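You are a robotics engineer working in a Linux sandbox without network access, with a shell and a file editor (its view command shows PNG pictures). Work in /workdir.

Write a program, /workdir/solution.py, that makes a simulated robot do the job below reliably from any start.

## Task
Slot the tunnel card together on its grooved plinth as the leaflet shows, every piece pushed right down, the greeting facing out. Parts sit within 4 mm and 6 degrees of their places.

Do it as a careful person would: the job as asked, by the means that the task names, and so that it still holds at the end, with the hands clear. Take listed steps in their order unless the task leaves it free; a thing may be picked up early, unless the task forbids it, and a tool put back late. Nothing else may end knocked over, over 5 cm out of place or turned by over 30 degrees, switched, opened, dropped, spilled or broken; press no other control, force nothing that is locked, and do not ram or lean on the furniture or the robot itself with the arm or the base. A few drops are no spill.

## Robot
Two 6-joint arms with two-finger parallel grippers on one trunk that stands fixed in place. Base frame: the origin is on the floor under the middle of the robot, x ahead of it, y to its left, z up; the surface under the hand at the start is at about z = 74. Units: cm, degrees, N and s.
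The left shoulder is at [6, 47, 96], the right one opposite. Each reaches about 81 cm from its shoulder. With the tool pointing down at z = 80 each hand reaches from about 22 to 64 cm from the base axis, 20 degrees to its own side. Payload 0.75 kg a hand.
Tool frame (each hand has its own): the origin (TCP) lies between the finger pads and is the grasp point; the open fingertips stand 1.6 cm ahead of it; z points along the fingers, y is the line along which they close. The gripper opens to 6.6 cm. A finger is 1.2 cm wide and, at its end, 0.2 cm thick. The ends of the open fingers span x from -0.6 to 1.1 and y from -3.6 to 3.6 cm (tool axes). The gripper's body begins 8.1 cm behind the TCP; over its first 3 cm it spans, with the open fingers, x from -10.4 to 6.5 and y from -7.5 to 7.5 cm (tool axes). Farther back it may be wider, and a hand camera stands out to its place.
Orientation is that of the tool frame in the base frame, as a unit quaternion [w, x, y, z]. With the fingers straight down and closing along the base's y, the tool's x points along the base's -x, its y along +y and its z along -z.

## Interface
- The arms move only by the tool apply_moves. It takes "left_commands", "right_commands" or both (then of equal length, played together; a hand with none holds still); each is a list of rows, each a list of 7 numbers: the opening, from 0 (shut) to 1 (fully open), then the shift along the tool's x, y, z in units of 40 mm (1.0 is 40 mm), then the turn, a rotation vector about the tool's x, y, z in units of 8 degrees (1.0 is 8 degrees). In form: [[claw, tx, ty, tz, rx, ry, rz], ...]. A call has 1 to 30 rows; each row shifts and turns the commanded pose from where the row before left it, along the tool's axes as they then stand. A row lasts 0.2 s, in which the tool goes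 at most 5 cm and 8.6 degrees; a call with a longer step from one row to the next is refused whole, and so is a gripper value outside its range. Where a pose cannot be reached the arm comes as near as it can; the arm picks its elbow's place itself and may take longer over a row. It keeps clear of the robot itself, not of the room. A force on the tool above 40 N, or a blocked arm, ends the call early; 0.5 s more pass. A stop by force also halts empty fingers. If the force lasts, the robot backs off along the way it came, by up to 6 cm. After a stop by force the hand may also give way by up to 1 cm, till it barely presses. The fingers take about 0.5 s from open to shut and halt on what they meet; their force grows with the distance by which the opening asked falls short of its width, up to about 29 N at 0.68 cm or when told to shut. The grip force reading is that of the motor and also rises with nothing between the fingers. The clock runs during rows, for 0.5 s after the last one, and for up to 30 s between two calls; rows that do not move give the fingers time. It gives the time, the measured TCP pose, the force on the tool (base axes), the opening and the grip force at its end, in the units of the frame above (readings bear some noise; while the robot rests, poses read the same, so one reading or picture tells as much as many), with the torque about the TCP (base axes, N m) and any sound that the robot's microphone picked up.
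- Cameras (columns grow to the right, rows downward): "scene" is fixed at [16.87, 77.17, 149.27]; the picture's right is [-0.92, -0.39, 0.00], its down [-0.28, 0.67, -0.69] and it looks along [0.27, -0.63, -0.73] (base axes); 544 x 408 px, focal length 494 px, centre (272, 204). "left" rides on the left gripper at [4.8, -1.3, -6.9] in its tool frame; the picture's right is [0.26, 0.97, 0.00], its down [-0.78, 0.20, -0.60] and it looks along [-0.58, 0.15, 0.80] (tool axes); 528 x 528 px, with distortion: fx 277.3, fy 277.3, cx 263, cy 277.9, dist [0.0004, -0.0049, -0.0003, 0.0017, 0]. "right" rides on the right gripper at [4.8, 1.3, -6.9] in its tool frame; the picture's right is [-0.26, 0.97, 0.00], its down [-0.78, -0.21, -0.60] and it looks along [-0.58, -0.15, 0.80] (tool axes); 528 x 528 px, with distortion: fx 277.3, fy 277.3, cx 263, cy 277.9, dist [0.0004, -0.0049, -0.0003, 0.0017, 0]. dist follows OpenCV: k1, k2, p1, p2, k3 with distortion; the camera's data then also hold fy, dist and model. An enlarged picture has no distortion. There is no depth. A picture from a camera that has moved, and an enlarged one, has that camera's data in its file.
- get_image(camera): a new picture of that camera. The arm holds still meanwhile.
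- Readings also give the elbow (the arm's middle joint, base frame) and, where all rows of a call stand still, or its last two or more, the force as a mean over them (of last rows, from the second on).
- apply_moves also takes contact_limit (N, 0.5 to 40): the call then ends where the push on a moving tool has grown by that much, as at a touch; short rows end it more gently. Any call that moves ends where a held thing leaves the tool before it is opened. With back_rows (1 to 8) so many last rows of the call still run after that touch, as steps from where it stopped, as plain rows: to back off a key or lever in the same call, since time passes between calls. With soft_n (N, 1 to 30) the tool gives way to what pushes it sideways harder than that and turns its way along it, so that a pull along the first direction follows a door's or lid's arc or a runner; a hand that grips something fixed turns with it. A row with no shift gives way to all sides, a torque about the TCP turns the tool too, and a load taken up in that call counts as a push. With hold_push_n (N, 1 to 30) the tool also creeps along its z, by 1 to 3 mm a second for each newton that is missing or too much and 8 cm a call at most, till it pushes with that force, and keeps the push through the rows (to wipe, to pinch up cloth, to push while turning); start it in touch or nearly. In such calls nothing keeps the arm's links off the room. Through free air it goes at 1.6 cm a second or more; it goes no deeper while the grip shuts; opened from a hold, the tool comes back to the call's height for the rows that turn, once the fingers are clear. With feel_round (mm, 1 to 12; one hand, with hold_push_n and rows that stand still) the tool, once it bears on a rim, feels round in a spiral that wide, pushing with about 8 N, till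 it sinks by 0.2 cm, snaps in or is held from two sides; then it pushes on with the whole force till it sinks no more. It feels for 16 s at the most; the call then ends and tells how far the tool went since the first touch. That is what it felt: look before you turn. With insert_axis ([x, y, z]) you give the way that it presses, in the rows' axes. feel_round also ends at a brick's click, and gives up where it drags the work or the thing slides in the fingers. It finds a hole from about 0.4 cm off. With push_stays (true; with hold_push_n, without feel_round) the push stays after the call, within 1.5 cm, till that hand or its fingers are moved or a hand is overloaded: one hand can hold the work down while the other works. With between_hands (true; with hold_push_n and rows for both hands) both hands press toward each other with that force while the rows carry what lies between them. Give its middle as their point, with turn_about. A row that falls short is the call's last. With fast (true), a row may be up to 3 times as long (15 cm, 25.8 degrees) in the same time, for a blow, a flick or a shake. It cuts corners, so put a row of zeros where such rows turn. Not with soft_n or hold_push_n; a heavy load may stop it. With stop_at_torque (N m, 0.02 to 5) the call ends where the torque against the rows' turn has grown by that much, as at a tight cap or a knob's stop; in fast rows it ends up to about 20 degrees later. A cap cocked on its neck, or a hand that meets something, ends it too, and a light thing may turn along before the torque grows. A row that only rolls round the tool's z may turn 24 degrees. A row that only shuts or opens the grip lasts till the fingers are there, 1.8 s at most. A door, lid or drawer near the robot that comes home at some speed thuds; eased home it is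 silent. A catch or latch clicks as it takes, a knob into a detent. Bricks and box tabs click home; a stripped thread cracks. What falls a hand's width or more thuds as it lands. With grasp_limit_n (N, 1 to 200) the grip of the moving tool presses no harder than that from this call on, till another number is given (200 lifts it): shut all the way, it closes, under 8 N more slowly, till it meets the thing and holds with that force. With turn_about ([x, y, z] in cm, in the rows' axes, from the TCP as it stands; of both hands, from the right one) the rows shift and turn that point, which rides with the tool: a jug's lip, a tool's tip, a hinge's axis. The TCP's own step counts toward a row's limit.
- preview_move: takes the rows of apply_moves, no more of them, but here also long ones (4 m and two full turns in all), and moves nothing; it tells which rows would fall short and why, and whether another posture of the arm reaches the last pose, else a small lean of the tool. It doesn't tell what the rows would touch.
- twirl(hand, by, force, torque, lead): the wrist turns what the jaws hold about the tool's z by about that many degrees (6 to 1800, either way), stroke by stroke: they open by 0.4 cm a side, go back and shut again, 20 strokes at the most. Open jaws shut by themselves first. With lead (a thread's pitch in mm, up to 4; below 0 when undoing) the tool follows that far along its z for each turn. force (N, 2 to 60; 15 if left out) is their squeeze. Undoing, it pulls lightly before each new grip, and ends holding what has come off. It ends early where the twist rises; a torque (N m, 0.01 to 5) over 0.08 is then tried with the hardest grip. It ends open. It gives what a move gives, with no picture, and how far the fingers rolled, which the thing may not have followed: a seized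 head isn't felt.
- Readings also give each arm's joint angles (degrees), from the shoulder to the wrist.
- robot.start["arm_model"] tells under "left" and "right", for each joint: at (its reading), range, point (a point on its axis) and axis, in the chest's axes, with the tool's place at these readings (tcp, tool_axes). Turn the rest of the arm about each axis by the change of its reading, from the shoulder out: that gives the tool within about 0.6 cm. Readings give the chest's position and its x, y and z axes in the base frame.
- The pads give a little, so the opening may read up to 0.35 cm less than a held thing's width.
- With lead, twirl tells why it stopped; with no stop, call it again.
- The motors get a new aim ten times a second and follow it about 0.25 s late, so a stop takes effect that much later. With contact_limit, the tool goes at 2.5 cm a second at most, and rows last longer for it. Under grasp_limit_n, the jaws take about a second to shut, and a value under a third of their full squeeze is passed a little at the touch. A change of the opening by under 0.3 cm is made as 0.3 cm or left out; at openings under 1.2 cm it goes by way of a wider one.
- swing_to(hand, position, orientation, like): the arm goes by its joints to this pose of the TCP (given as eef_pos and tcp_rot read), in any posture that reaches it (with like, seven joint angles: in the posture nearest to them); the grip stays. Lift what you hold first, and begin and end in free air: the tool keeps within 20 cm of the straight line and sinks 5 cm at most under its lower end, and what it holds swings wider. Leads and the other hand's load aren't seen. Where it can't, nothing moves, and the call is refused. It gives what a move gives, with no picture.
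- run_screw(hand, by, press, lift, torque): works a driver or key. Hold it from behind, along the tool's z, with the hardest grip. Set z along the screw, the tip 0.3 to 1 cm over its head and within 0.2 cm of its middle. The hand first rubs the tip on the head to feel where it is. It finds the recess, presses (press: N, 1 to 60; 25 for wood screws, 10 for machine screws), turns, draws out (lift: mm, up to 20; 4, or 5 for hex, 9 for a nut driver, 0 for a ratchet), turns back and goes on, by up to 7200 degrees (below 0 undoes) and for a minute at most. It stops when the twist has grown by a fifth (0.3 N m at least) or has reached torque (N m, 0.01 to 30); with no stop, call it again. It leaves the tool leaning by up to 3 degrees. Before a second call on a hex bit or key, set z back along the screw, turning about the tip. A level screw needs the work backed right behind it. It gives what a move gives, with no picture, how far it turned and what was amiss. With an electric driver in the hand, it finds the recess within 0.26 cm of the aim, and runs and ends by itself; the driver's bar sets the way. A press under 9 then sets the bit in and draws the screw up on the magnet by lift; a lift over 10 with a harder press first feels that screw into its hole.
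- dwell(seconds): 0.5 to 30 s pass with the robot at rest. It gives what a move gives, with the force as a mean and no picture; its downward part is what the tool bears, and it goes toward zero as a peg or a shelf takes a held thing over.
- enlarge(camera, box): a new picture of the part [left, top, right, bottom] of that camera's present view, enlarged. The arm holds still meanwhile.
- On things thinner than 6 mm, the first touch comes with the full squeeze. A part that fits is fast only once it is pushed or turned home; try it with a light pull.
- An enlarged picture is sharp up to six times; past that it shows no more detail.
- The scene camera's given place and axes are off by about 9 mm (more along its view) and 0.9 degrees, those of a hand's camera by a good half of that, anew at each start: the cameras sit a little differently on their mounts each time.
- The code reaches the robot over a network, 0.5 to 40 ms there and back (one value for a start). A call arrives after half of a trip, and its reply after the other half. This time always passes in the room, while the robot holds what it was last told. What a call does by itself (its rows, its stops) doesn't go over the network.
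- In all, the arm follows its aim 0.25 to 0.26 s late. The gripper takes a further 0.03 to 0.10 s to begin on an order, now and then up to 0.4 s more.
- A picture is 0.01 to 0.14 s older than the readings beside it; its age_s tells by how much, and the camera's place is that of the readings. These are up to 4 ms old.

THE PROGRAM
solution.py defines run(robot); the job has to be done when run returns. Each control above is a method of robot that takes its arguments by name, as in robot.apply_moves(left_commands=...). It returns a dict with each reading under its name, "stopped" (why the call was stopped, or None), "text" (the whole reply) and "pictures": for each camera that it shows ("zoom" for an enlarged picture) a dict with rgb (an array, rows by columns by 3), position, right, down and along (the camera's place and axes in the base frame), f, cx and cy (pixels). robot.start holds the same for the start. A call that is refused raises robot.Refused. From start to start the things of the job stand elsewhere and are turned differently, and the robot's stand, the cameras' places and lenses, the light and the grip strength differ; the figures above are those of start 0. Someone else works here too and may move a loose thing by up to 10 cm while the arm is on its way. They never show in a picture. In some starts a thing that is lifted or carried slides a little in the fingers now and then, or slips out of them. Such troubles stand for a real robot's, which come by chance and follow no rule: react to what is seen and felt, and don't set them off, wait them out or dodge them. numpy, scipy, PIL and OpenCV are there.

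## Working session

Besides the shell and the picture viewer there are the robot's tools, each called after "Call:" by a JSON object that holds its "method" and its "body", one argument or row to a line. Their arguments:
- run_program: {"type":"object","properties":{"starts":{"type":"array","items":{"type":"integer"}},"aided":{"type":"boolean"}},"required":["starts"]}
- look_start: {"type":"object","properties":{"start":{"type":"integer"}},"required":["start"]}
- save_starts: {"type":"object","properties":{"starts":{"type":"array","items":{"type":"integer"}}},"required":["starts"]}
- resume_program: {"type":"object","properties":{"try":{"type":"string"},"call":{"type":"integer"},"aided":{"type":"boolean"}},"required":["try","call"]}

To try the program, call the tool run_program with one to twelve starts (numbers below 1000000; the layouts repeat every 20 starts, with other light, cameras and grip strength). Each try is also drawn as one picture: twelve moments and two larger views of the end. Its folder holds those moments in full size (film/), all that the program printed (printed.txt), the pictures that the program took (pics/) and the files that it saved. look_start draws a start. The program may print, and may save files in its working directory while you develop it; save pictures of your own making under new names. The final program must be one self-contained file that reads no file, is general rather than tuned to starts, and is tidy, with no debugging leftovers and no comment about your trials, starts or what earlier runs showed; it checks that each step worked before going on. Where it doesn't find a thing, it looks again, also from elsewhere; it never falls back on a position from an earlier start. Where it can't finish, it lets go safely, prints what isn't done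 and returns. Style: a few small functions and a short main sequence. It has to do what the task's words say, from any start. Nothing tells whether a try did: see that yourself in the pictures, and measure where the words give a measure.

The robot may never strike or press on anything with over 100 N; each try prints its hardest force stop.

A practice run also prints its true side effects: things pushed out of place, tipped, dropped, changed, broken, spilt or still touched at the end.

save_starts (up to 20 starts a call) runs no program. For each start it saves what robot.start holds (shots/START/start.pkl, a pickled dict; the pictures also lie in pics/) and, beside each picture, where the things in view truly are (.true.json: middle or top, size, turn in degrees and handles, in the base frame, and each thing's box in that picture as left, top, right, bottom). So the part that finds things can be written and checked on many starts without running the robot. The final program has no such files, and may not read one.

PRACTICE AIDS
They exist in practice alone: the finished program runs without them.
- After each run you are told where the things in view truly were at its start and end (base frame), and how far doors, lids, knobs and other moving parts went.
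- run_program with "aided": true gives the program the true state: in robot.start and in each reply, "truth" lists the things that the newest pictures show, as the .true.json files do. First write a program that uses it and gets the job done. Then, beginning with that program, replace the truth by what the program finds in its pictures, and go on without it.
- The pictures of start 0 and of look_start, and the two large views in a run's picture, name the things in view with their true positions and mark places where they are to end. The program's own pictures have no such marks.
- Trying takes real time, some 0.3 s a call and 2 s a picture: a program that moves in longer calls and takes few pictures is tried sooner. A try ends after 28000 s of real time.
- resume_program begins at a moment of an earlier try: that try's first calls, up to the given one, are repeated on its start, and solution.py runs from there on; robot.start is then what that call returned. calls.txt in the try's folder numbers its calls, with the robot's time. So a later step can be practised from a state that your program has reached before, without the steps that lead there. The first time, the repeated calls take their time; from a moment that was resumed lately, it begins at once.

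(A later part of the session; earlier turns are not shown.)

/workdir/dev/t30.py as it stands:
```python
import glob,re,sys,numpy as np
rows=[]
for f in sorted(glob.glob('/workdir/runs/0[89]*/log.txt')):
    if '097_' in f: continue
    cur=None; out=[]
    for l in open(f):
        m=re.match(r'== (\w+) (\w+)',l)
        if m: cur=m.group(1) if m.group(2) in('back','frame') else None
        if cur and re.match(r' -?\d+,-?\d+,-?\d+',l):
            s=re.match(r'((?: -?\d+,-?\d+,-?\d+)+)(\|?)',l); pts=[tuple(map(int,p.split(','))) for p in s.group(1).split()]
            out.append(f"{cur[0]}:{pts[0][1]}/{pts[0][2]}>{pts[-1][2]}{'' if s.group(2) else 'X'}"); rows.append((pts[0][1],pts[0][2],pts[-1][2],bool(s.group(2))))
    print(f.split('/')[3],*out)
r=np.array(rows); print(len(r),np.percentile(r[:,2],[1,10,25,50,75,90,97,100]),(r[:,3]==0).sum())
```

```bash
cd /workdir; cat src/a_base.py src/b_arm.py
```

```text
"""Slots the tunnel card together on its plinth, in the leaflet's order.

Units are cm and degrees; poses are 4 x 4 matrices.
"""
import functools
import itertools
from dataclasses import dataclass

import cv2
import numpy as np
from numpy.linalg import inv, norm
from scipy.linalg import eigh
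from scipy.optimize import least_squares, linear_sum_assignment
from scipy.spatial import ConvexHull
from scipy.spatial.transform import Rotation


class Trouble(Exception):
    """A step that could not be done."""


# ---------------------------------------------------------------- poses

def pose(axes, place=(0, 0, 0)):
    out = np.eye(4)
    out[:3, :3], out[:3, 3] = axes, place
    return out


def shift(x=0.0, y=0.0, z=0.0):
    return pose(np.eye(3), (x, y, z))


def turn(axis, degrees):
    i, j = {"x": (1, 2), "y": (2, 0), "z": (0, 1)}[axis]
    c, s = np.cos(np.radians(degrees)), np.sin(np.radians(degrees))
    out = np.eye(4)
    out[i, i], out[i, j], out[j, i], out[j, j] = c, -s, s, c
    return out


def twist(v):
    """The pose of a shift v[:3] and a rotation vector v[3:]."""
    return pose(Rotation.from_rotvec(v[3:6], degrees=True).as_matrix(), v[:3])


def untwist(T):
    return np.r_[T[:3, 3], Rotation.from_matrix(T[:3, :3]).as_rotvec(degrees=True)]


def apply(T, points):
    return np.asarray(points, float) @ T[:3, :3].T + T[:3, 3]


def heading(T):
    return np.degrees(np.arctan2(T[1, 0], T[0, 0]))


def level(T, height):
    """T laid flat at a height."""
    return shift(T[0, 3], T[1, 3], height) @ turn("z", heading(T))


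def wrap(degrees):
    return (degrees + 180) % 360 - 180


def between(start, end, step, swing=7.0):
    """Poses along the straight way from start to end, without the start."""
    way = untwist(inv(start) @ end)
    count = max(1, int(np.ceil(max(norm(way[:3]) / step, norm(way[3:]) / swing))))
    return [start @ twist(way * k / count) for k in range(1, count + 1)]


class Body:
    """A convex body: its corners and the planes that bound it."""

    def __init__(self, corners, planes=None):
        self.corners = np.array(corners, float)
        if planes is None:
            planes = np.unique(ConvexHull(self.corners).equations.round(6), axis=0)
        self.planes = planes

    def at(self, T):
        return Body(apply(T, self.corners), self.planes @ inv(T))

    def distance(self, points):
        return (points @ self.planes[:, :3].T + self.planes[:, 3]).max(1).min(initial=99.0)

    def hides(self, eye, points):
        slope = (points - eye) @ self.planes[:, :3].T + 1e-12
        cut = -(self.planes[:, :3] @ eye + self.planes[:, 3]) / slope
        return np.where(slope < 0, cut, 0).max(1) < np.where(slope > 0, cut, 1).min(1).clip(max=1)

    def cloud(self):
        """Points spread through the body."""
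        a, b = self.corners[np.array(np.triu_indices(len(self.corners)))]
        long = norm(a - b, axis=1) > 12
        return np.vstack([(a + b) / 2, *((k * a + (8 - k) * b)[long] / 8 for k in (1, 2, 3, 5, 6, 7))])


def block(low, high):
    return Body([(x, y, z) for x in (low[0], high[0]) for y in (low[1], high[1]) for z in (low[2], high[2])])


# ---------------------------------------------------------------- the arms

ELBOW, FOREARM, HAND = np.array([5.95, 0, 30.0]), 30.0, 19.98
JOINT_LOW = np.array([-170, -40, 25, -150, 12, -168])
JOINT_HIGH = np.array([170, 67, 172, 150, 121, 168])
CAMERA_TWIST = {"left": (4.763, -1.269, -6.9, -31.16, -23.98, 72.4),
                "right": (4.763, 1.269, -6.9, -25.69, -33.35, 100.77)}
FRICTION = np.array([0.18, 1.0, 0.4, 0.25, 0.27, 0.18])
FULL_OPENING, TIP = 6.6, 1.6
DOWN = turn("y", 180)

FINGER = Body([(x, y, z) for z, half, ys in ((TIP, 0.65, (0, 0.2)), (-3.7, 2.3, (0.2, 2.5)),
                                             (-5.4, 2.9, (0.3, 2.8)), (-7.3, 2.3, (0.3, 2.8)))
               for x in (-half, half) for y in ys])
RAIL = Body([(x, y, z) for x, z in ((-1.8, -7.3), (1.8, -7.3), (2.1, -9.9), (-3, -9.9)) for y in (-7.5, 7.5)])
HOUSING = Body([(x, y, z) for x, z in ((-2.5, -8.6), (-10.4, -9.5), (-11.3, -11.8), (-7.2, -13.7), (-2.5, -13.2))
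                for y in (-2.3, 2.3)])
CAMERA_CASE = block((2.0, -1.2, -9.4), (6.4, 1.2, -7.0))
WRIST = block((-3.7, -3.5, -23.0), (3.0, 3.5, -9.9))
STAND_FRONT, STAND_TOP = 18.2, 84.2
STAND = block((-20, -50, 60), (STAND_FRONT, 50, STAND_TOP))
STAND_EDGE = np.linspace((STAND_FRONT, -50, STAND_TOP), (STAND_FRONT, 50, STAND_TOP), 80)
LINK = block((-3.5, -3.5, -3.0), (3.5, 3.5, FOREARM))


class Arm:
    """One arm. Its poses are true ones: the readings put right by self.errors, which holds
    the twist of its stand, the offsets of its six joints and the twist of its camera."""

    def __init__(self, robot, side):
        self.robot, self.side, self.sign = robot, side, 1 if side == "right" else -1
        model = robot.start["arm_model"][side]
        self.shoulder = np.add(model["point"][1], np.round(robot.start["chest position"], 1))
        self.lens = robot.start["pictures"][side]
        self.mount = twist(np.array(CAMERA_TWIST[side]))
        self.errors = np.zeros(18)
        self.take(robot.start)
        self.aim = self.command = self.joints
        self.opening, self.sag, self.sense = self.width, np.zeros(6), np.zeros(6)
        self.load = self.hold = None

    def elbow(self, q):
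        return shift(*self.shoulder) @ turn("z", self.sign * q[0]) @ turn("y", q[1]) @ shift(*ELBOW) @ turn("y", q[2])

    def forward(self, q):
        wrist = turn("z", self.sign * q[3]) @ turn("y", q[4]) @ turn("z", self.sign * q[5])
        return self.elbow(q) @ shift(z=FOREARM) @ wrist @ shift(z=HAND)

    def inverse(self, T):
        w = apply(T, (0, 0, -HAND)) - self.shoulder
        upper, crank = norm(ELBOW), np.degrees(np.arctan2(ELBOW[0], ELBOW[2]))
        bend = np.arccos(np.clip((w @ w - upper ** 2 - FOREARM ** 2) / (2 * upper * FOREARM), -1, 1))
        swing = np.degrees(np.arctan2(w[1], w[0]))
        lean = np.degrees(np.arctan2(norm(w[:2]), w[2])
                          - np.arctan2(FOREARM * np.sin(bend), upper + FOREARM * np.cos(bend)))
        W = (turn("z", swing) @ turn("y", lean + np.degrees(bend))).T @ T
        roll, pitch, spin = np.degrees([np.arctan2(W[1, 2], W[0, 2]), np.arccos(np.clip(W[2, 2], -1, 1)),
                                        np.arctan2(W[2, 1], -W[2, 0])])
        return np.array([self.sign * swing, lean - crank, np.degrees(bend) + crank,
                         self.sign * roll, pitch, self.sign * spin])

    def tool_at(self, q, errors=None):
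        errors = self.errors if errors is None else errors
        return twist(errors[:6]) @ self.forward(q + errors[6:12])

    def camera_at(self, q, errors=None):
        errors = self.errors if errors is None else errors
        return self.tool_at(q, errors) @ self.mount @ twist(errors[12:])

    def joints_for(self, T):
        return self.inverse(inv(twist(self.errors[:6])) @ T) - self.errors[6:12]

    def slack(self, q):
        """How many degrees these joints are from the nearest limit."""
        return min((q - JOINT_LOW).min(), (JOINT_HIGH - q).min())

    @property
    def tool(self):
        return self.tool_at(self.joints)

    @property
    def carried(self):
        """The pose of the piece in the fingers."""
        return self.tool @ self.hold

    @property
    def gripping(self):
        return self.opening == 0 and self.width > 0.05

    @staticmethod
    def fingers(T, opening):
        return [FINGER.at(T @ np.diag([1, side, 1, 1]) @ shift(y=max(opening, 0) / 2)) for side in (1, -1)]

    def hand(self, T, opening):
        return [*self.fingers(T, opening), RAIL.at(T), HOUSING.at(T), WRIST.at(T),
                CAMERA_CASE.at(T @ shift(y=1.4 * self.sign))]

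    def bodies(self, q, opening, laden=True):
        T = self.tool_at(q)
        load = [self.load.kind.body.at(T @ self.hold)] if self.load and laden else []
        return [*self.hand(T, opening), LINK.at(self.elbow(q)), *load]

    def take(self, reply):
        """Keeps a reply's readings."""
        w, x, y, z = reply[self.side + "_tcp_rot"]
        self.joints = self.inverse(pose(Rotation.from_quat((x, y, z, w)).as_matrix(), reply[self.side + "_eef_pos"]))
        self.width = reply[self.side + "_width"]
        self.force = np.array(reply[self.side + "_wrist_force"])
        self.reply = reply

    def play(self, aims, rest=0, opening=None):
        """Runs through joint aims, one a row, with a lead for the joints' sag and friction.
        Then it rests for some rows, in which the fingers go to the opening; the last of them takes
        the lead for friction off, under which the joints would creep on."""
        rows, last = [], self.forward(self.command)
        for index, aim in enumerate(aims + aims[-1:] * rest):
            if index >= len(aims) and opening is not None:
                self.opening = opening
            self.sense = np.clip(self.sense + (aim - self.aim) / 0.06, -1, 1)
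            if rest and index == len(aims) + rest - 1:
                self.sense = np.zeros(6)
            self.aim, self.command = aim, aim + self.sag + FRICTION * self.sense
            for T in between(last, self.forward(self.command), 4.8, 8.4):
                way, last = untwist(inv(last) @ T), T
                rows.append([min(1.0, self.opening / FULL_OPENING), *(way[:3] / 4).tolist(), *(way[3:] / 8).tolist()])
        for first in range(0, len(rows), 30):
            reply = self.robot.apply_moves(**{self.side + "_commands": rows[first:first + 30]})
            self.take(reply)
            if reply["stopped"] or f"{self.side} hand out" in reply["text"]:
                self.anchor()
                raise Trouble(f"the {self.side} arm was held up: {reply['stopped'] or 'out of reach'}")

    def anchor(self):
        """Commands the arm to stay where it is."""
        self.aim, self.command, self.sense = self.joints, self.joints + self.sag, np.zeros(6)
        T = self.forward(self.command)
        try:
            self.take(self.robot.swing_to(hand=self.side, position=T[:3, 3].tolist(),
                                          orientation=np.roll(Rotation.from_matrix(T[:3, :3]).as_quat(), 1).tolist(),
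                                          like=self.reply[self.side + "_joint angles"]))
        except self.robot.Refused:
            self.aim, self.command = self.joints - self.sag, self.joints

    def learn_sag(self, share=0.4):
        self.sag = self.sag + share * np.clip(self.aim - self.joints, -1, 1)

    def move(self, *poses, step=1.5, rest=0):
        self.play(self.line(*poses, step=step), rest)

    def settle(self, T, onward, point=(0, 0, TIP), tolerance=0.1):
        """Brings a point of the tool to where T has it, ready to go on toward the pose onward."""
        q = self.joints_for(T)
        run_up = np.sign(self.joints_for(onward) - q) * (0.3, 0.3, 0.35, 0.5, 0.5, 0.5)
        for _ in range(5):
            self.play([q - run_up * k for k in (1, 1, 0.67, 0.33, 0)])
            if norm(apply(self.tool, point) - apply(T, point)) < tolerance:
                break
            self.learn_sag(0.7)

    def line(self, *poses, step):
        """Joint aims through poses on straight lines, by step cm a row."""
        aims, last = [], self.tool_at(self.aim)
        for goal in poses:
            aims += [self.joints_for(T) for T in between(last, goal, step)]
            last = goal
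        if min(map(self.slack, aims)) < -4:
            raise Trouble(f"the {self.side} arm does not reach {last[:3, 3].round(1)}")
        return aims

    def grip(self, opening):
        self.opening = opening
        self.play([self.aim], rest=1)

    def look(self, points=None, margin=1.0):
        """An enlarged picture that holds these points, as far as the camera sees them."""
        size, f = self.lens["rgb"].shape[0], self.lens["f"]
        box = [0, 0, size, size]
        if points is not None:
            seen = apply(inv(self.camera_at(self.joints)), points)
            depth = np.maximum(seen[:, 2:], 2.0)
            pixels = np.clip(f * seen[:, :2] / depth + (self.lens["cx"], self.lens["cy"]), 0, size)
            half = int(np.clip(np.ptp(pixels, axis=0).max() / 2 + margin * f / np.median(depth), size / 12, size / 2))
            middle = np.clip((pixels.min(0) + pixels.max(0)) / 2, half, size - half).astype(int)
            box = np.r_[middle - half, middle + half].tolist()
        picture = self.robot.enlarge(camera=self.side, box=box)["pictures"]["zoom"]
        axes = Rotation.from_matrix(np.c_[picture["right"], picture["down"], picture["along"]]).as_matrix()
        self.joints = self.inverse(pose(axes, picture["position"]) @ inv(self.mount))
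        return View(picture, self.camera_at(self.joints), self.joints, [STAND, *self.fingers(self.tool, self.width)])
```

```bash
cd /workdir; cat src/j_pick.py src/e_pieces.py
```

```text
# ---------------------------------------------------------------- choosing how to hold a piece

PICK_OPENING, RETAKE_OPENING, RELEASE_OPENING = 1.6, 1.1, 0.75
APPROACH, HOVER = 3.0, 5.0


@dataclass(eq=False)
class Grasp:
    arm: Arm
    tool: np.ndarray          # the tool's pose in the piece's frame
    cost: float
    seat: np.ndarray = None   # for putting down: the seat,
    side: int = 0             # the toe that goes first,
    short: float = 0.0        # and how far above its seat it has to be let go


def held(arm):
    return Grasp(arm, inv(arm.hold), 0.0)


def tool_on(x, y, tilt, camera):
    """The pose of a hand whose fingertips are at x, y on a card and that tilts to the right from above it."""
    axes = np.array([(camera, 0, 0), (0, 0, camera), (0, -1, 0)], float).T
    return shift(x, y) @ turn("z", -tilt) @ pose(axes) @ shift(z=-TIP)


def grasps(cell, piece):
    """The ways to hold a piece by its top: either arm, either side of it, the camera to either side."""
    for (rank, (x, y, tilt)), side, camera in itertools.product(enumerate(piece.kind.grips), (1, -1), (1, -1)):
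        for arm in cell.arms:
            yield Grasp(arm, tool_on(side * x, y, side * tilt, camera), 0.04 * rank + 0.1 * (camera != side))


def rim_grasps(cell, piece, spacing):
    """The ways to hold a piece anywhere round its rim."""
    points, outline = piece.kind.rim[::round(spacing / piece.kind.spacing)], np.float32(piece.kind.rim[:, :2])
    for (x, y, _, along_x, along_y, *_), slant in itertools.product(points, (0, -40, 40)):
        inward = complex(along_x, along_y) * 1j * np.exp(1j * np.radians(slant))
        tip = complex(x, y) + 1.35 * inward / np.cos(np.radians(slant))
        if all(cv2.pointPolygonTest(outline, (p.real, p.imag), True) > 0.4 for p in (tip, tip - 0.7 * inward)):
            tilt = -np.angle(inward * 1j, deg=True)
            for camera, arm in itertools.product((1, -1), cell.arms):
                yield Grasp(arm, tool_on(tip.real, tip.imag, tilt, camera), abs(slant) / 200)


def strain(cell, arm, poses, points, opening):
    """How tight these poses are, for the joints and for room; infinite if they cannot be taken."""
    joints = [arm.joints_for(T) for T in poses]
    slack = min(map(arm.slack, joints))
    if slack < 2:
        return np.inf
    room = min(cell.rooms(arm, q, points, opening=opening, laden=False).min() for q in joints)
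    return np.inf if room < -0.2 else max(0, 0.7 - room) + 2 * (room < 0.15) + max(0, 10 - slack) / 20


def standoff(piece, tool):
    """The pose from which a hand goes straight onto a piece, with the fingertips well clear of its rim."""
    x, _, z = apply(inv(tool), piece.kind.rim[:, :3]).T
    return tool @ shift(z=min(-APPROACH, z[abs(x) < 1.0].min() - TIP - 1.7))


def takings(cell, piece):
    """The grasps with which a piece can be taken from where it stands."""
    points = cell.fixtures([piece.name])
    for grasp in grasps(cell, piece):
        T, before = piece.pose @ grasp.tool, piece.pose @ standoff(piece, grasp.tool)
        grasp.cost += strain(cell, grasp.arm, [T, before, shift(z=3) @ T], points, RELEASE_OPENING)
        if grasp.cost < np.inf:
            yield grasp


def puttings(cell, piece, choice):
    """The ways in which a piece can be seated with these grasps."""
    points = cell.fixtures([piece.name])
    for grasp, seat, side in itertools.product(choice, piece.seats, (1, -1) if piece.kind.lean else (0,)):
        x, y, _ = apply(grasp.tool, (0, 0, TIP))
        lever = abs(side * piece.kind.toe - x)
        if lever > 5 or (piece.kind.foot < 1 and lever > 1.2) or y < piece.depth or grasp.tool[1, 2] > -0.2:
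            continue
        for short in (0,) if side else (0, 0.6):
            last = shift(y=short) @ grasp.tool
            poses = [last, last @ shift(z=-APPROACH), *(piece.tipped(side, y) @ grasp.tool for y in (-0.5, 1.5, HOVER))]
            cost = strain(cell, grasp.arm, [cell.plinth @ seat @ T for T in poses], points, RELEASE_OPENING)
            if cost < np.inf:
                yield Grasp(grasp.arm, grasp.tool, grasp.cost + cost + short + 0.03 * lever, seat, side, short)


def airy_places(*grips):
    """Poses in the air, square to the robot, at which the hands of these grasps come from above, each from its side."""
    for facing, tilt in itertools.product((-90, 90), range(0, 360, 15)):
        T = turn("z", facing) @ UPRIGHT @ turn("z", tilt)
        aslant = sum(norm((T @ grasp.tool)[:3, 2] - (0, 0.7 * grasp.arm.sign, -0.7)) for grasp in grips)
        pinch = np.mean([(T @ grasp.tool)[:3, 3] for grasp in grips], axis=0)
        if aslant < 0.8 * len(grips):
            for rank, place in enumerate(itertools.product((32, 27, 37), (0, 8, -8), (101, 96, 106))):
                yield aslant + rank / 50, shift(*(place - pinch)) @ T


def meeting(cell, *grips):
    """A pose in the air at which a piece can be held with all these grasps at once, or None."""
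    fixtures, best = cell.fixtures(), (0.3, None)
    for _, T in sorted(airy_places(*grips), key=lambda option: option[0]):
        if min(grasp.arm.slack(grasp.arm.joints_for(T @ grasp.tool)) for grasp in grips) < 4:
            continue
        cost = 0
        for one in grips:
            others = [body.cloud() for other in grips if other is not one
                      for body in other.arm.bodies(other.arm.joints_for(T @ other.tool), PICK_OPENING, False)]
            cost += strain(cell, one.arm, [T @ one.tool, T @ one.tool @ shift(z=-APPROACH)],
                           np.vstack([fixtures, *others]), PICK_OPENING)
        if cost == 0:
            return T
        best = min(best, (cost, T), key=lambda option: option[0])
    return best[1]


def hands_apart(one, other):
    if one.arm is other.arm or one.tool[:3, 2] @ other.tool[:3, 2] > 0.8:
        return False
    hands = [grasp.arm.hand(grasp.tool, PICK_OPENING) for grasp in (one, other)]
    clouds = [np.vstack([body.cloud() for body in hand]) for hand in hands]
    return all(body.distance(cloud) > 0.6 for hand, cloud in zip(hands, clouds[::-1]) for body in hand)


def chains(cell, piece, takes):
    """Rows of grasps from one that takes a piece to one that seats it; the simplest come first."""
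    def by_cost(options):
        return sorted(options, key=lambda chain: sum(grasp.cost for grasp in chain))

    direct = by_cost([put] for put in puttings(cell, piece, takes))
    yield from (chain for chain in direct if chain[0].cost < 1.5)
    puts = list(puttings(cell, piece, grasps(cell, piece)))
    yield from by_cost(itertools.product(takes, puts))
    yield from direct
    yield from by_cost(itertools.product(takes, rim_grasps(cell, piece, 2.5), puts))


def plan(cell, piece):
    """The grasps by which a piece gets into its seat, and the places at which it changes hands."""
    bearer = cell.bearer(piece)
    takes = [held(bearer)] if bearer else list(takings(cell, piece))
    apart = functools.cache(hands_apart)
    meet = functools.cache(functools.partial(meeting, cell))
    for chain in chains(cell, piece, takes):
        pairs = list(zip(chain, chain[1:]))
        if all(apart(*pair) for pair in pairs) and all(meet(*pair) is not None for pair in pairs):
            return chain, [meet(*pair) for pair in pairs]
    raise Trouble(f"no way to seat the {piece.name}")


# ---------------------------------------------------------------- taking a piece

HOLD_SPREADS = [(0.1, 0.05, 0.1, 0.7, 0.7, 0.7), (0.25, 0.25, 0.15, 2, 1, 2), (0.7, 0.7, 0.15, 1, 1, 7)]


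def rim(shape, T):
    return apply(T, shape.rim[::2, :3])


def locate_piece(cell, arm, piece):
    """Measures how a piece stands in its holder."""
    blockers = cell.blockers(arm, [piece.name, piece.name + " holder"])
    for bearing, elevation in ((20, 50), (-20, 55), (45, 40)):
        outline = np.vstack([rim(piece.kind, piece.pose), rim(piece.kind.holder, piece.holder)])
        cell.watch(arm, outline, bearing * arm.sign, elevation, 20 + piece.kind.height / 2, blockers)
        view = arm.look(outline, 2.0)
        holder = fit([view], piece.kind.holder, piece.holder, (0.4, 0.4, 0.05, 0.3, 0.3, 0.6), blockers)
        found = fit([view], piece.kind, holder.pose @ UPRIGHT, (0.25, 0.05, 0.08, 2.5, 0.5, 0.2),
                    [*blockers, piece.kind.holder.body.at(holder.pose)])
        if holder.share > 0.5 and found.share > 0.4:
            piece.holder, piece.pose = level(holder.pose, holder.pose[2, 3]), found.pose
            return
    raise Trouble(f"the {piece.name} is not in its holder")


def close_on(cell, grasp, piece, T):
    """Shuts a hand on a piece that has the pose T."""
    arm, opening = grasp.arm, RETAKE_OPENING if piece.state == "standing" else PICK_OPENING
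    before = T @ standoff(piece, grasp.tool)
    cell.travel(arm, arm.joints_for(before), opening)
    arm.settle(before, T @ grasp.tool, tolerance=0.2)
    arm.move(T @ grasp.tool @ shift(z=-0.3), step=0.6)
    arm.settle(T @ grasp.tool, T @ grasp.tool @ shift(z=1))
    arm.grip(0)
    if not arm.gripping:
        let_go(arm, opening)
        raise Trouble(f"the fingers missed the {piece.name}")
    x, y, _, _, _, angle = untwist(inv(T) @ arm.tool @ inv(grasp.tool))
    arm.load, arm.hold, piece.state = piece, inv(shift(x, y) @ turn("z", angle) @ grasp.tool), "held"


def let_go(arm, opening):
    arm.load = arm.hold = None
    arm.grip(opening)
    arm.move(arm.tool @ shift(z=-APPROACH - 1), step=1.0)


def pick(cell, grasp, piece):
    close_on(cell, grasp, piece, piece.pose)
    grasp.arm.move(piece.pose @ shift(y=piece.depth + 1.5) @ grasp.tool, step=0.5)


def fit_hold(arm, view, blockers=()):
    """Measures how the piece lies in the fingers, from the arm's own picture and a view by the other."""
    piece, views = arm.load, [arm.look(), view]
    pinch = shift(*apply(inv(arm.hold), (0, 0, TIP)))
    shape, guess = Group([(piece.kind, inv(pinch))]), arm.carried @ pinch
    views[0].blockers += blockers
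    found = nearest_fit(views, shape, guess, HOLD_SPREADS)
    if found.share < 0.52:
        swung = (fit(views, shape, guess @ turn("z", angle), HOLD_SPREADS[-1]) for angle in range(-108, 109, 12))
        found = fit(views, shape, max(found, *swung, key=lambda f: f.share).pose, HOLD_SPREADS[1])
    if found.share < 0.42:
        raise Trouble(f"the {piece.name} is not seen in the fingers")
    arm.hold = inv(arm.tool) @ found.pose @ inv(pinch)


def check_grip(arm):
    arm.play([arm.aim], rest=1)
    if not arm.gripping:
        raise Trouble(f"the {arm.load.name} is not in the fingers")


def show(cell, arm):
    """Holds the piece up for the other camera and measures how it lies in the fingers."""
    piece, watcher, place = arm.load, cell.other(arm), meeting(cell, held(arm))
    if place is None:
        raise Trouble(f"no place to hold the {piece.name} up")
    cell.park(watcher)
    cell.travel(arm, arm.joints_for(place @ inv(arm.hold)), 0)
    blockers = cell.blockers(watcher)
    cell.watch(watcher, rim(piece.kind, arm.carried), 20 * watcher.sign, 25, 26, blockers)
    check_grip(arm)
    view = watcher.look(rim(piece.kind, arm.carried), 4.0)
    view.blockers += blockers
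    fit_hold(arm, view, cell.blockers(arm))


def hand_over(cell, grasp, place):
    giver = cell.other(grasp.arm)
    cell.travel(giver, giver.joints_for(place @ inv(giver.hold)), 0)
    check_grip(giver)
    close_on(cell, grasp, giver.load, giver.carried)
    let_go(giver, PICK_OPENING)


# ---------------------------------------------------------------- the pieces and their holders

HALF_CARD, HOLDER_HEIGHT, GROOVE_DEPTH = 0.1, 1.1, 1.2
NOTCH_X, NOTCH_DEPTH, SLOT_DEPTH = 5.14, 0.8, 1.1
UPRIGHT, TOE_ANGLE = turn("x", 90), 12.0


def mirrored(right_half):
    return [*right_half, *((-x, y) for x, y in reversed(right_half))]


class Kind(Slab):
    """A cut of card. Origin in the middle of its lower edge, x to the right, y up, z to the front.
    face: where its colour is read; grips: fingertip places and the hand's tilts there, best first;
    lean: how far it leans forward while it feels for its groove; 0 if it has no groove."""

    def __init__(self, right_half, spacing, face, grips, lean=0):
        super().__init__(mirrored(right_half), -HALF_CARD, HALF_CARD, spacing)
        self.toe, self.foot = (max(x for x, y in right_half if y <= top) for top in (0, 0.3))
        self.height = max(y for _, y in right_half)
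        slot = edge(*((x, -GROOVE_HALF, HOLDER_HEIGHT) for x in (-self.foot, self.foot)), spacing)
        self.holder = Slab(rounded(self.foot + 0.72, 0.92, 0.3), 0, HOLDER_HEIGHT, spacing,
                           [slot], [self.body.at(UPRIGHT)])
        self.face = np.array([(x, y, HALF_CARD) for x, y in mirrored(list(itertools.product(*face)))])
        self.grips, self.lean = grips, lean


def comb():
    slot = [(0.14, SLOT_DEPTH), (0.14, 0.45), (0.5, 0)]
    whole = [(-x, y) for x, y in slot[::-1]] + slot
    return slot + [(middle + x, y) for middle in (2, 4) for x, y in whole] + [(5, 0), (5, 3.4)]


KINDS = {
    "panel": Kind([(6.3, 0), (6.5, 0.3), (6.5, 11.2), (5.49, 11.2), (5.29, 10.8), (5.29, 10.4), (4.99, 10.4),
                   (4.99, 10.8), (4.79, 11.2)], 0.35, face=((5.2, 5.5, 5.8), np.arange(4, 9.5, 0.3)),
                  grips=[(4.0, 8.7, 45), *((4.8, 9.5, tilt) for tilt in (45, 55, 35, 65, 25)), (5.1, 9.8, 55)], lean=7),
    "strip": Kind(comb(), 0.25, face=(np.arange(0.2, 4.8, 0.4), (2.2, 2.6)),
                  grips=[(x, 2.3, tilt) for x in (-0.6, 1.4) for tilt in (20, 10, 30, 40)] + [(3.6, 2.2, 50)]),
    "butterfly": Kind([(0.6, 0), (0.8, 0.3), (0.8, 3.62), (1.0, 3.68), (1.25, 3.9), (1.35, 4.2), (1.3, 4.42),
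                       (1.5, 4.47), (1.65, 4.65), (1.85, 5.0), (2.15, 5.27), (2.45, 5.45), (2.58, 5.68), (2.5, 5.9),
                       (2.25, 6.0), (1.6, 5.98), (1.0, 5.8), (0.55, 5.52), (0.15, 5.2), (0.1, 5.4)], 0.15,
                      face=(np.arange(0.05, 1.2, 0.12), np.arange(4, 5.2, 0.12)),
                      grips=[(0.9, 4.8, tilt) for tilt in (45, 55, 35, 62)] + [(1.25, 5.05, 40), (1.25, 5.05, 32)],
                      lean=3),
    "plaque": Kind([(3.4, 0), (3.6, 0.3), (3.6, 3.6)], 0.2, face=(np.arange(0.2, 3.4, 0.4), (2.2, 2.8)),
                   grips=[(x, 2.65, tilt) for tilt in (0, 5, 15) for x in (-1, 1)] + [(2.6, 2.4, 45), (2.6, 2.4, 58)],
                   lean=3),
}

# In the leaflet's order: name, cut, colour as log ratios of red and blue to green, groove.
PIECES = {
    "yellow back panel": ("panel", (0.12, -0.48), 0),
    "purple frame": ("panel", (0.38, 0.64), 1),
    "green frame": ("panel", (-0.13, -0.32), 2),
    "pink frame": ("panel", (0.32, 0.1), 3),
    "white frame": ("panel", (0.03, -0.06), 4),
    "left strip": ("strip", (0.15, 0.17), None),
    "right strip": ("strip", (0.15, 0.17), None),
    "orange butterfly": ("butterfly", (0.23, -0.27), 5),
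    "blue butterfly": ("butterfly", (-0.04, 0.05), 6),
    "greeting plaque": ("plaque", (0.08, -0.16), 7),
}

# The holders of the project board, from its middle: x to the right, y to the back.
BOARD_HALF = np.array([40.0, 14.0])
HOLDERS = [("panel", -31.8, 10), ("panel", -31.8, 0.5), ("panel", -31.8, -9), ("panel", 31.8, 10),
           ("panel", 31.8, 0.5), ("strip", -16.8, 5), ("strip", -16.8, -4.5), ("plaque", 16.8, 3),
           ("butterfly", 17, -9), ("butterfly", 29, -9)]


class Piece:
    """A piece. berth: its holder's pose on the board; seat: its pose on the plinth;
    holder, pose: where the holder and the piece were last seen.
    Its state goes from waiting (in the holder) by held and standing (at its seat, unchecked) to seated."""

    def __init__(self, name, berth):
        cut, _, self.groove = PIECES[name]
        self.name, self.kind, self.berth = name, KINDS[cut], berth
        self.holder, self.pose, self.state = None, None, "waiting"
        if self.groove is None:
            height = KINDS["panel"].height - GROOVE_DEPTH - NOTCH_DEPTH - SLOT_DEPTH
            place = shift(-NOTCH_X if name.startswith("left") else NOTCH_X, Plinth.grooves[2][1], height)
            self.seats = [place @ turn("z", angle) @ UPRIGHT for angle in (90, -90)]
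            self.depth = NOTCH_DEPTH + SLOT_DEPTH
        else:
            self.seats = [shift(*Plinth.grooves[self.groove][:2], -GROOVE_DEPTH) @ UPRIGHT]
            self.depth = GROOVE_DEPTH
        self.seat = self.seats[0]

    def tipped(self, side, height, share=1.0):
        """The piece's pose in its seat's frame, with the toe on one side at a height over the groove's mouth.
        It is tipped onto that toe by a share of the full angle; it also leans forward, which goes first."""
        toe, angles = shift(x=side * self.kind.toe), (share ** 4 * self.kind.lean, -share * side * TOE_ANGLE)
        return shift(y=self.depth + height) @ toe @ turn("x", angles[0]) @ turn("z", angles[1]) @ inv(toe)
```

```bash
cd /workdir; python3 dev/t30.py | tail -70; cat dev/r150.py | tail -30; echo ------; cat dev/r150b.py | tail -40
```

```text
083_start105 y:5/-20>37 p:2/-30>49 g:4/-30>56 p:1/-25>50 w:3/-20>58
083_start108 y:-16/5>42 p:-5/-22>28 g:-4/-5>44 p:7/-32>-4 p:7/-23>53 w:0/-15>29
083_start112 y:4/-20>33 p:-2/-21>8 g:5/-12>67 p:-14/-3>83 w:-3/-23>30
084_start115 y:3/-37>54 p:-2/1>131X p:-3/-6>35 g:1/-35>86 p:-7/-2>8 w:-1/-17>27
084_start116 y:0/-7>24 p:-1/-12>27 g:-1/-22>76 p:0/-22>23 w:4/-34>71
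084_start117 y:1/-9>25 p:3/-25>66 g:-17/-5>6 p:0/-16>60 w:-4/-7>17
084_start118 y:3/-24>45 p:4/-37>48 g:-2/-8>62 p:7/-17>36 w:11/-33>126X w:3/-9>43
084_start119 y:4/-33>71 p:2/-13>36 g:1/-26>62 p:6/-9>11 w:11/-13>58
084_start120 y:2/-43>51 p:9/-36>31 g:0/-35>42 p:7/-40>-1 w:-2/-33>44
084_start121 y:6/-43>67 p:-7/-13>68 g:4/-22>53 p:5/-34>12 w:4/-29>79
084_start122 y:-2/-17>66 p:3/-31>80 g:1/-19>78 p:1/-31>82 w:-3/-23>113
084_start123 y:2/-30>20 p:4/-23>43 g:-5/-21>48 p:1/3>39 w:-2/-26>18 w:5/-31>29
084_start126 y:5/-24>53 p:5/-31>24 g:5/-28>82 p:2/-19>2 w:3/-22>61
084_start128 y:4/-27>51 p:3/-25>79 g:5/-41>78 p:5/-21>79 w:3/-26>48
084_start132 y:-1/-14>25 p:2/-22>43 g:-1/-5>61 p:1/-26>24 w:2/-9>19
085_start43 y:3/-15>66 p:8/-23>45 g:0/-17>74 p:1/-12>12 w:0/-18>59
085_start46 y:1/-26>47 p:6/-29>52 g:1/-27>28 p:-4/-22>34 w:-1/-19>16 w:5/-25>48
085_start66 y:1/-31>36 p:1/-15>56 g:0/-33>135X g:-2/-19>20 p:6/-36>37 w:4/-27>63
085_start70 y:5/-29>77 p:1/-18>49 g:3/-33>58 p:8/-27>132X p:5/-27>17 w:5/-31>65
087_start136 y:0/-27>86 p:-10/-13>134 g:3/-28>66 p:-2/-35>16 w:3/-30>73
087_start139 y:-1/-26>54 p:-8/-15>47 g:2/-19>21 p:-2/0>32 w:2/-15>24
087_start143 y:4/-34>57 p:6/-16>102 g:-1/-27>27 p:4/-1>129X p:9/-1>25 w:3/-22>36
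087_start62 y:2/-9>48 p:2/-24>55 g:7/-25>50 p:4/-29>88 w:5/-13>44
087_start63 y:1/-37>40 p:0/-28>50 g:1/-32>48 p:6/-12>66 w:2/-31>57
087_start67 y:8/-36>60 p:2/-6>20 g:3/-28>66 p:10/-23>6 w:1/-27>89
091_start143 y:3/-25>17 p:5/-30>65 g:-6/-32>44 p:1/-4>20 w:-3/-13>32
094_start105 y:3/-11>19 p:1/-28>70 g:4/-34>86 p:5/-18>55 w:8/-39>55
094_start136 y:-3/-30>84 p:4/-30>54 g:3/-23>54 p:9/-40>37 w:1/-13>87
094_start143 y:-3/-16>36 p:1/-6>28 g:-6/-21>23 p:4/-10>61 w:2/-17>31
096_start150 y:2/-19>97 p:-13/-3>55 g:6/-45>138 p:3/-27>130X p:-10/-7>20 w:8/-34>120
096_start151 y:6/-32>24 p:4/-31>93 g:-4/-21>46 p:3/-29>89 w:0/-14>21
096_start156 y:0/-30>50 p:-7/-26>38 g:1/-19>42 p:3/-28>55 w:1/-19>29
098_start150
169 [  1.04  19.    29.    49.    66.    86.2  129.96 138.  ] 6
def move2(s,*a,**k):
    fr=sys._getframe(1); who=fr.f_code.co_name; L=fr.f_locals
    _move(s,*a,**k)
    if who in('slot_in','sweep','rub'):
        toe=L['toe']; print(('|' if who=='slot_in' else ' ')+','.join('%.0f'%c for c in 100*toe.place),end='')
        NS[0]+=1
        if who=='sweep' and PEEK[0] and NS[0]%3==0:
            cell=CELL[0]; hold=s.hold.copy(); P=cell.plinth.copy(); out=sys.stdout; sys.stdout=open(os.devnull,'w')
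            try:
                fit_hold(s,seat_view(cell,cell.other(s),s.load,s.carried),cell.blockers(s))
                real=apply(inv(cell.plinth@s.load.seat)@s.carried,toe.point)-toe.point-(0,s.load.depth,0)
                msg=f" <real {real} dhold {untwist(inv(hold)@s.hold)[3:]} plinth {untwist(inv(P)@cell.plinth)[[0,1,5]]} press {toe.press:.2f} n{cell.robot.n}>\n"
            except Trouble as e: msg=f' <{e}>\n'
            sys.stdout=out; print(msg,end=''); s.hold=hold; cell.plinth=P
Arm.move=move2
def run(robot):
    def job():
        cell=restore(robot,'/workdir/runs/096_start150/ck_white.pkl'); PROXY[:]=[cell.robot]; CELL[:]=[cell]; cell.robot.n=360
        cell.robot.get_image(camera='scene'); t=true(cell,'plinth'); print(t)
        cell.plinth=shift(t['centre'][0]+.6,t['centre'][1]-.1,77.5)@turn('z',t['yaw']-.5)
        L,R=cell.arms; piece=cell.pieces[4]
        for a in cell.arms: a.take(robot.start); a.anchor()
        L.opening=0; R.opening=OPEN; L.load=piece; piece.state='held'
        L.hold=inv(tool_on(-4.8,9.5,-45,-1))
        chain,_=plan(cell,piece); put=chain[-1]; piece.seat=put.seat
        bring(cell,put)
        for press in (0.19,0.28):
            if slot_in(cell,put,press): break
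            L.move(shift(z=1.5)@L.tool,step=0.4); measure(cell,L)
    logged(job,robot)
------
            sys.stdout=out; print(msg,end=''); s.hold=hold; cell.plinth=P
Arm.move=move2
def run(robot):
    def job():
        cell=restore(robot,'/workdir/runs/096_start150/ck_white.pkl'); PROXY[:]=[cell.robot]; CELL[:]=[cell]; cell.robot.n=360
        cell.robot.get_image(camera='scene'); t=true(cell,'plinth'); print(t)
        cell.plinth=shift(t['centre'][0]+.6,t['centre'][1]-.1,77.5)@turn('z',t['yaw']-.5)
        L,R=cell.arms; piece=cell.pieces[4]
        for a in cell.arms: a.take(robot.start); a.anchor()
        L.opening=0; R.opening=OPEN; L.load=piece; piece.state='held'
        L.hold=inv(tool_on(-4.8,9.5,-45,-1))
        chain,_=plan(cell,piece); put=chain[-1]; piece.seat=put.seat
        bring(cell,put)
        PEEK[0]=False
        def real(toe):
            s=L; hold=s.hold.copy(); P=cell.plinth.copy(); out=sys.stdout; sys.stdout=open(os.devnull,'w')
            try:
                fit_hold(s,seat_view(cell,R,s.load,s.carried),cell.blockers(s))
                r=apply(inv(cell.plinth@s.load.seat)@s.carried,toe.point)-toe.point-(0,s.load.depth,0)
            except Trouble as e: r=np.zeros(3)
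            sys.stdout=out; s.hold=hold; cell.plinth=P; return r
        _play=Arm.play; TOE=[]
        def play(s,*a,**k):
            _play(s,*a,**k)
            if TOE and sys._getframe(1).f_code.co_name=='settle': print('  settle',TOE[0].place,s.aim-s.joints)
        Arm.play=play
        for press,ease in ((0.19,-0.015),(0.10,0.0),(0.19,-0.03)):
            toe=Toe(cell,put,press); TOE[:]=[toe]
            rolled=lambda ahead: toe.tool()@turn('z',(ahead-TRAIL)/lever)
            lever=apply(inv(L.hold)@turn('z',1)@L.hold,toe.point)[2]
            toe.lead[1:]=-toe.press-toe.place_for(rolled(-0.3))[1],TRAIL
            print('TRY',press,ease,'lever',lever*57.3)
            toe.set_down(rolled(-0.3)); print('  down',toe.place,L.aim-L.joints,L.force,L.width,real(toe))
            for k,ahead in enumerate(np.arange(-0.2,2.4,0.1)):
                toe.press+=ease if toe.place[2]>0.3 else 0
                L.move(rolled(ahead-0.05),rolled(ahead))
                print(f'  {toe.press:.2f}',toe.place,L.force,L.width,real(toe) if k%3==2 else '')
                if toe.place[2]>1.5 or toe.place[1]<-0.25: break
            L.move(shift(z=1.5)@L.tool,step=0.4); measure(cell,L)
    logged(job,robot)
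```

```bash
cd /workdir; cat runs/098_start150/log.txt | cut -c1-160; echo; cat runs/097_start150/log.txt | cut -c1-220
```

```text
{'name': 'grooved plinth', 'centre': [33.5, 15.4, 76.3], 'size': [16.0, 15.0, 2.4], 'yaw': -92.0, 'tilt': 0, 'foot_top_z': [75.1, 77.5]}

== white frame held l-4.8/-45h 0.44 -1 0 363
P 0.87 0.66 [ 0.07 -0.06 -0.14] P 0.93 0.78 [ 0.02 -0.01 -0.  ] 0.75 0.76 0.76 d [ 0.1   0.   -0.    0.35 -0.35  0.04] at [-0.42  6.64  0.18  6.58 -0.7  11.2 ] 
P 0.92 0.76 [-0.02  0.02 -0.01] 0.73 0.74 0.74 d [-0.    0.01  0.    0.03 -0.01  0.01] at [-0.44  2.89  0.33  6.03 -0.51 11.05] 373
TRY 0.19 -0.015 lever -7.695574387956618
  settle [ 0.24  0.06 -0.11] [-0.14 -0.54  0.16 -0.06 -0.04 -0.62]
  settle [-0.02  0.08 -0.34] [ 0.12 -0.21 -0.12 -0.15  0.31  0.35]
  settle [ 0.1   0.07 -0.19] [-0.08 -0.25 -0.15 -0.18  0.25  0.2 ]
  settle [ 0.08  0.12 -0.21] [ 0.05 -0.25 -0.03  0.06  0.08 -0.01]
  settle [ 0.    0.27 -0.32] [ 0.27  0.03  0.05  0.42 -0.02 -0.17]
  down [ 0.15  0.1  -0.48] [ 0.05  0.56  0.07 -0.01  0.14 -0.75] [-0.2  3.6 11.3] 0.14 [-0.02  0.03 -0.38]
  0.19 [ 0.28  0.12 -0.45] [ 0.7  2.2 10.5] 0.14 
  0.19 [ 0.32  0.1  -0.36] [-0.6 -1.3  8.4] 0.14 
  0.19 [ 0.29  0.05 -0.21] [0.9 2.5 9.3] 0.14 [ 0.07  0.02 -0.46]
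  0.19 [ 0.33  0.06 -0.19] [ 0.8 -1.4  8.6] 0.14 
  0.19 [ 0.33  0.03 -0.05] [-1.   0.5  9.8] 0.17 
  0.19 [0.31 0.01 0.01] [-1.4  0.4  9.7] 0.17 [ 0.08  0.01 -0.48]
  0.19 [0.31 0.02 0.06] [-0.5 -2.7  9. ] 0.17 
  0.19 [0.31 0.01 0.14] [0.9 0.8 7.6] 0.17 
  0.19 [ 0.31 -0.02  0.18] [3.1 0.6 9.3] 0.17 [ 0.09  0.03 -0.41]
  0.19 [ 0.32 -0.04  0.34] [-2.6 -0.4 10.1] 0.2 
  0.17 [ 0.31 -0.05  0.4 ] [3.1 0.  4.6] 0.2 
  0.16 [ 0.27 -0.06  0.53] [ 7.1 -1.2  0.2] 0.2 [ 0.09  0.02 -0.36]
  0.14 [ 0.14 -0.01  0.7 ] [ 7.  -1.  -2.8] 0.17 
  0.13 [0.17 0.   0.76] [ 5.6 -0.3 -4.8] 0.17 
  0.11 [0.15 0.01 0.94] [ 7.3 -1.  -4.8] 0.17 [0.04 0.   0.55]
  0.10 [0.15 0.02 0.97] [ 6.5 -1.  -3.8] 0.14 
  0.08 [0.12 0.02 1.14] [ 5.2  0.1 -5.2] 0.14 
  0.07 [0.12 0.03 1.23] [ 7.5 -1.3 -5.5] 0.14 [0.03 0.01 0.91]
  0.05 [0.13 0.03 1.34] [ 5.5  0.  -5.8] 0.14 
  0.04 [0.14 0.03 1.48] [ 4.7  0.1 -5.6] 0.14 
  0.02 [0.14 0.03 1.6 ] [ 3.6 -1.  -6.2] 0.14 [0.05 0.   1.34]
P 0.94 0.81 [ 0.03 -0.03  0.09] 0.74 0.74 0.74 d [ 0.02  0.01 -0.01  0.09  0.04 -0.01] at [-0.22  3.97  0.89  0.96  4.91 11.94] 420
TRY 0.1 0.0 lever -7.6706971299935125
  settle [ 0.23  0.29 -0.28] [-0.17 -0.01  0.06 -0.1   0.12 -0.27]
  down [ 0.22  0.08 -0.35] [-0.19  0.4   0.07 -0.01  0.24 -0.74] [-1.1  1.5 11.5] 0.14 [ 0.14  0.   -0.26]
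  0.10 [ 0.26  0.06 -0.33] [-0.1  0.1  8.6] 0.14 
  0.10 [ 0.24  0.05 -0.24] [-0.5 -1.   9.7] 0.14 
  0.10 [ 0.24  0.03 -0.17] [ 0.4 -0.6  8.7] 0.14 [ 0.17 -0.   -0.33]
  0.10 [ 0.25  0.01 -0.11] [ 1.  -0.3  7. ] 0.14 
  0.10 [ 0.25  0.02 -0.08] [ 0.7 -1.   7.5] 0.14 
  0.10 [ 0.23 -0.01  0.09] [-3.2 -1.9  8.3] 0.17 [ 0.17 -0.01 -0.35]
  0.10 [ 0.21 -0.02  0.17] [-0.4  2.1  8.3] 0.17 
  0.10 [ 0.22 -0.02  0.24] [1.7 0.6 7. ] 0.17 
  0.10 [ 0.22 -0.03  0.31] [0.6 1.3 8.2] 0.17 [ 0.2  -0.02 -0.31]
  0.10 [ 0.22 -0.03  0.4 ] [0.7 0.4 7.3] 0.2 
  0.10 [ 0.24 -0.05  0.43] [3.3 2.3 8.1] 0.2 
  0.10 [ 0.27 -0.03  0.44] [ 0.2  0.9 10.8] 0.2 [ 0.22 -0.01 -0.24]
  0.10 [ 0.26 -0.06  0.64] [ 1.  -0.1  6.8] 0.2 
  0.10 [ 0.25 -0.08  0.74] [-0.3 -0.4  8.8] 0.23 
  0.10 [ 0.24 -0.08  0.81] [1.8 1.  7.5] 0.23 [ 0.23 -0.03 -0.08]
  0.10 [ 0.07 -0.35  1.14] [2.7 1.8 4.6] 0.14 
P 0.98 0.87 [-0.1  -0.66  2.45] 0.73 0.73 0.74 d [-0.02  0.01  0.    0.03  0.06  0.54] at [-0.06  3.73  0.14  3.03  0.45 12.34] 454
TRY 0.19 -0.03 lever -7.626331201382782
  settle [ 0.21  0.25 -0.3 ] [-0.29 -0.01  0.11 -0.    0.33 -0.15]
  down [ 0.31  0.1  -0.39] [-0.05  0.41 -0.08 -0.33 -0.17  0.19] [ 0.9  1.5 11. ] 0.14 [ 0.2   0.   -0.31]
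  0.19 [ 0.34  0.05 -0.22] [-2.1  0.3  9.3] 0.14 
  0.19 [ 0.35  0.04 -0.15] [-1.9 -0.1  9.7] 0.14 
  0.19 [ 0.35  0.02 -0.04] [-2.4 -0.8  8.9] 0.14 [ 0.26  0.01 -0.34]
  0.19 [0.36 0.01 0.03] [-0.1 -0.1  8.1] 0.17 
  0.19 [ 0.35 -0.01  0.12] [0.6 0.8 6.6] 0.17 
  0.19 [ 0.34 -0.01  0.17] [-1.2  0.   7.7] 0.17 [ 0.25  0.   -0.3 ]
  0.19 [ 0.34 -0.03  0.31] [1.5 0.6 4.5] 0.17 
  0.16 [ 0.32 -0.04  0.37] [ 4.4  0.  -1.3] 0.2 
  0.13 [0.19 0.02 0.58] [ 5.  -0.8 -6.8] 0.14 [0.15 0.04 0.35]
  0.10 [0.17 0.04 0.68] [ 7.1 -0.1 -5.2] 0.14 
  0.07 [0.19 0.04 0.71] [ 7.5 -1.6 -6.7] 0.14 
  0.04 [0.14 0.03 1.  ] [ 4.  -1.7 -7.6] 0.14 [0.1  0.01 0.81]
  0.01 [0.12 0.03 1.12] [ 1.1 -0.7 -5.8] 0.14 
  -0.02 [0.1  0.03 1.23] [ 2.1  0.6 -6.4] 0.14 
  -0.05 [0.16 0.05 1.2 ] [ 5.1 -0.3 -7.2] 0.14 [0.13 0.05 1.07]
  -0.08 [0.15 0.04 1.35] [ 0.6 -0.9 -6.6] 0.14 
  -0.11 [0.11 0.04 1.36] [ 2.1 -1.7 -6.5] 0.14 
  -0.14 [0.09 0.05 1.6 ] [-0.6  1.2 -8.2] 0.14 [0.01 0.03 1.44]
P 0.97 0.88 [ 0.01 -0.05  0.27] 0.74 0.74 0.74 d [ 0.02 -0.02  0.   -0.1  -0.09 -0.01] at [-0.16  4.2   1.17  2.12  2.81 12.08] 492
REPORT yel 0.10 pur 0.12 gre 0.03 pin 0.20 t3 whi 4.54 t12 lef 18.85 y87 rig 27.92 y87 ora 30.22 y-3 blu 7.96 y-3 gre 20.96 y-3

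{'name': 'grooved plinth', 'centre': [33.5, 15.4, 76.3], 'size': [16.0, 15.0, 2.4], 'yaw': -92.0, 'tilt': 0, 'foot_top_z': [75.1, 77.5]}

== white frame held l-4.8/-45h 0.44 -1 0 363
P 0.87 0.67 [ 0.07 -0.06 -0.13] P 0.93 0.79 [ 0.01  0.01 -0.  ] 0.76 0.77 0.76 d [ 0.12  0.   -0.01  0.39 -0.39  0.06] at [-0.39  6.83  0.24  6.53 -0.83 11.33] 369
P 0.94 0.79 [-0.01  0.    0.01] 0.73 0.73 0.72 d [-0.03  0.01  0.01  0.01  0.03 -0.  ] at [-0.43  2.99  0.19  6.21 -0.32 11.42] 373
 24,10,-61 25,6,-36 28,7,-38 <real [ 0.12  0.01 -0.54] dhold [ 0.66  0.05 -0.82] plinth [-0.02 -0.01 -0.05] press 0.21 n384>
 28,2,-21 28,-0,-9 27,-2,-1 <real [ 0.14  0.01 -0.56] dhold [ 2.9   0.47 -0.64] plinth [-0.01 -0.01 -0.05] press 0.22 n389>
 28,-2,4 29,-2,11 29,-3,14 <real [ 0.15  0.01 -0.51] dhold [ 3.51  0.55 -0.61] plinth [-0.01 -0.01 -0.04] press 0.24 n394>
 29,-2,21 30,-5,35 32,-5,37 <real [ 0.17  0.02 -0.45] dhold [ 4.56  0.72 -0.45] plinth [-0.   -0.01 -0.03] press 0.25 n399>
 32,-6,49 34,-7,61 32,-8,75 <real [ 0.18  0.01 -0.38] dhold [ 6.55  0.11 -0.26] plinth [ 0.   -0.02 -0.01] press 0.27 n404>
 32,-9,79 33,-8,91 36,-6,90 <real [ 0.2   0.01 -0.31] dhold [6.58 0.23 0.03] plinth [ 0.   -0.02  0.01] press 0.28 n409>
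 33,-8,104 35,-8,116 35,-7,119 <real [ 0.22  0.02 -0.2 ] dhold [7.73 0.84 0.5 ] plinth [ 0.   -0.03  0.05] press 0.30 n414>
 34,-7,124 35,-7,130CATCH False
P 0.91 0.73 [ 0.01 -0.04  0.08] 0.73 0.73 0.73 d [ 0.01  0.   -0.    0.12  0.1   0.75] at [ 0.3   4.39  0.32  0.88  6.07 13.78] 420
 33,8,-60 <real [ 0.18 -0.01 -0.45] dhold [-1.29 -0.23 -0.35] plinth [ 0.01  0.02 -0.02] press 0.29 n428>
 37,4,-42 36,2,-27 36,-1,-17 <real [ 0.25  0.01 -0.49] dhold [ 1.63  0.16 -0.26] plinth [ 0.01  0.02 -0.02] press 0.30 n433>
 35,-2,-11 36,-3,-2 36,-3,-0 <real [ 0.26  0.   -0.5 ] dhold [ 2.54  0.38 -0.26] plinth [ 0.02  0.01 -0.02] press 0.32 n438>
 37,-6,19 35,-7,23 36,-9,36 <real [ 0.29  0.01 -0.45] dhold [ 4.59  0.78 -0.04] plinth [ 0.02  0.01 -0.03] press 0.33 n443>
 37,-8,38 38,-9,54 33,-9,52 <real [ 0.08 -0.01 -0.35] dhold [5.21 1.15 0.29] plinth [-0.01  0.01  0.01] press 0.35 n448>
 29,-10,67 29,-11,69 30,-12,85 <real [ 0.31  0.01 -0.31] dhold [6.77 0.6  1.02] plinth [-0.01  0.    0.03] press 0.36 n453>
 32,-12,88 33,-11,100 28,-11,103 <real [ 0.33  0.   -0.23] dhold [7.11 1.27 1.46] plinth [-0.01 -0.01  0.04] press 0.38 n458>
 25,-13,121 25,-13,122 27,-13,129 <the white frame is not seen in the fingers>
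CATCH False
P 0.87 0.62 [ 0.   -0.02  0.08] 0.72 0.72 0.72 d [0.02 0.12 0.   0.14 0.04 2.27] at [ 0.42  4.59  0.33  0.66  6.35 15.24] 467
REPORT yel 0.10 pur 0.03 gre 0.21[-0.07  0.2   0.  ] t3 pin 0.09 whi 4.46 t15 y6 lef 19.03 y-90 rig 28.17 y-90 ora 30.19 blu 7.90 gre 20.57
```

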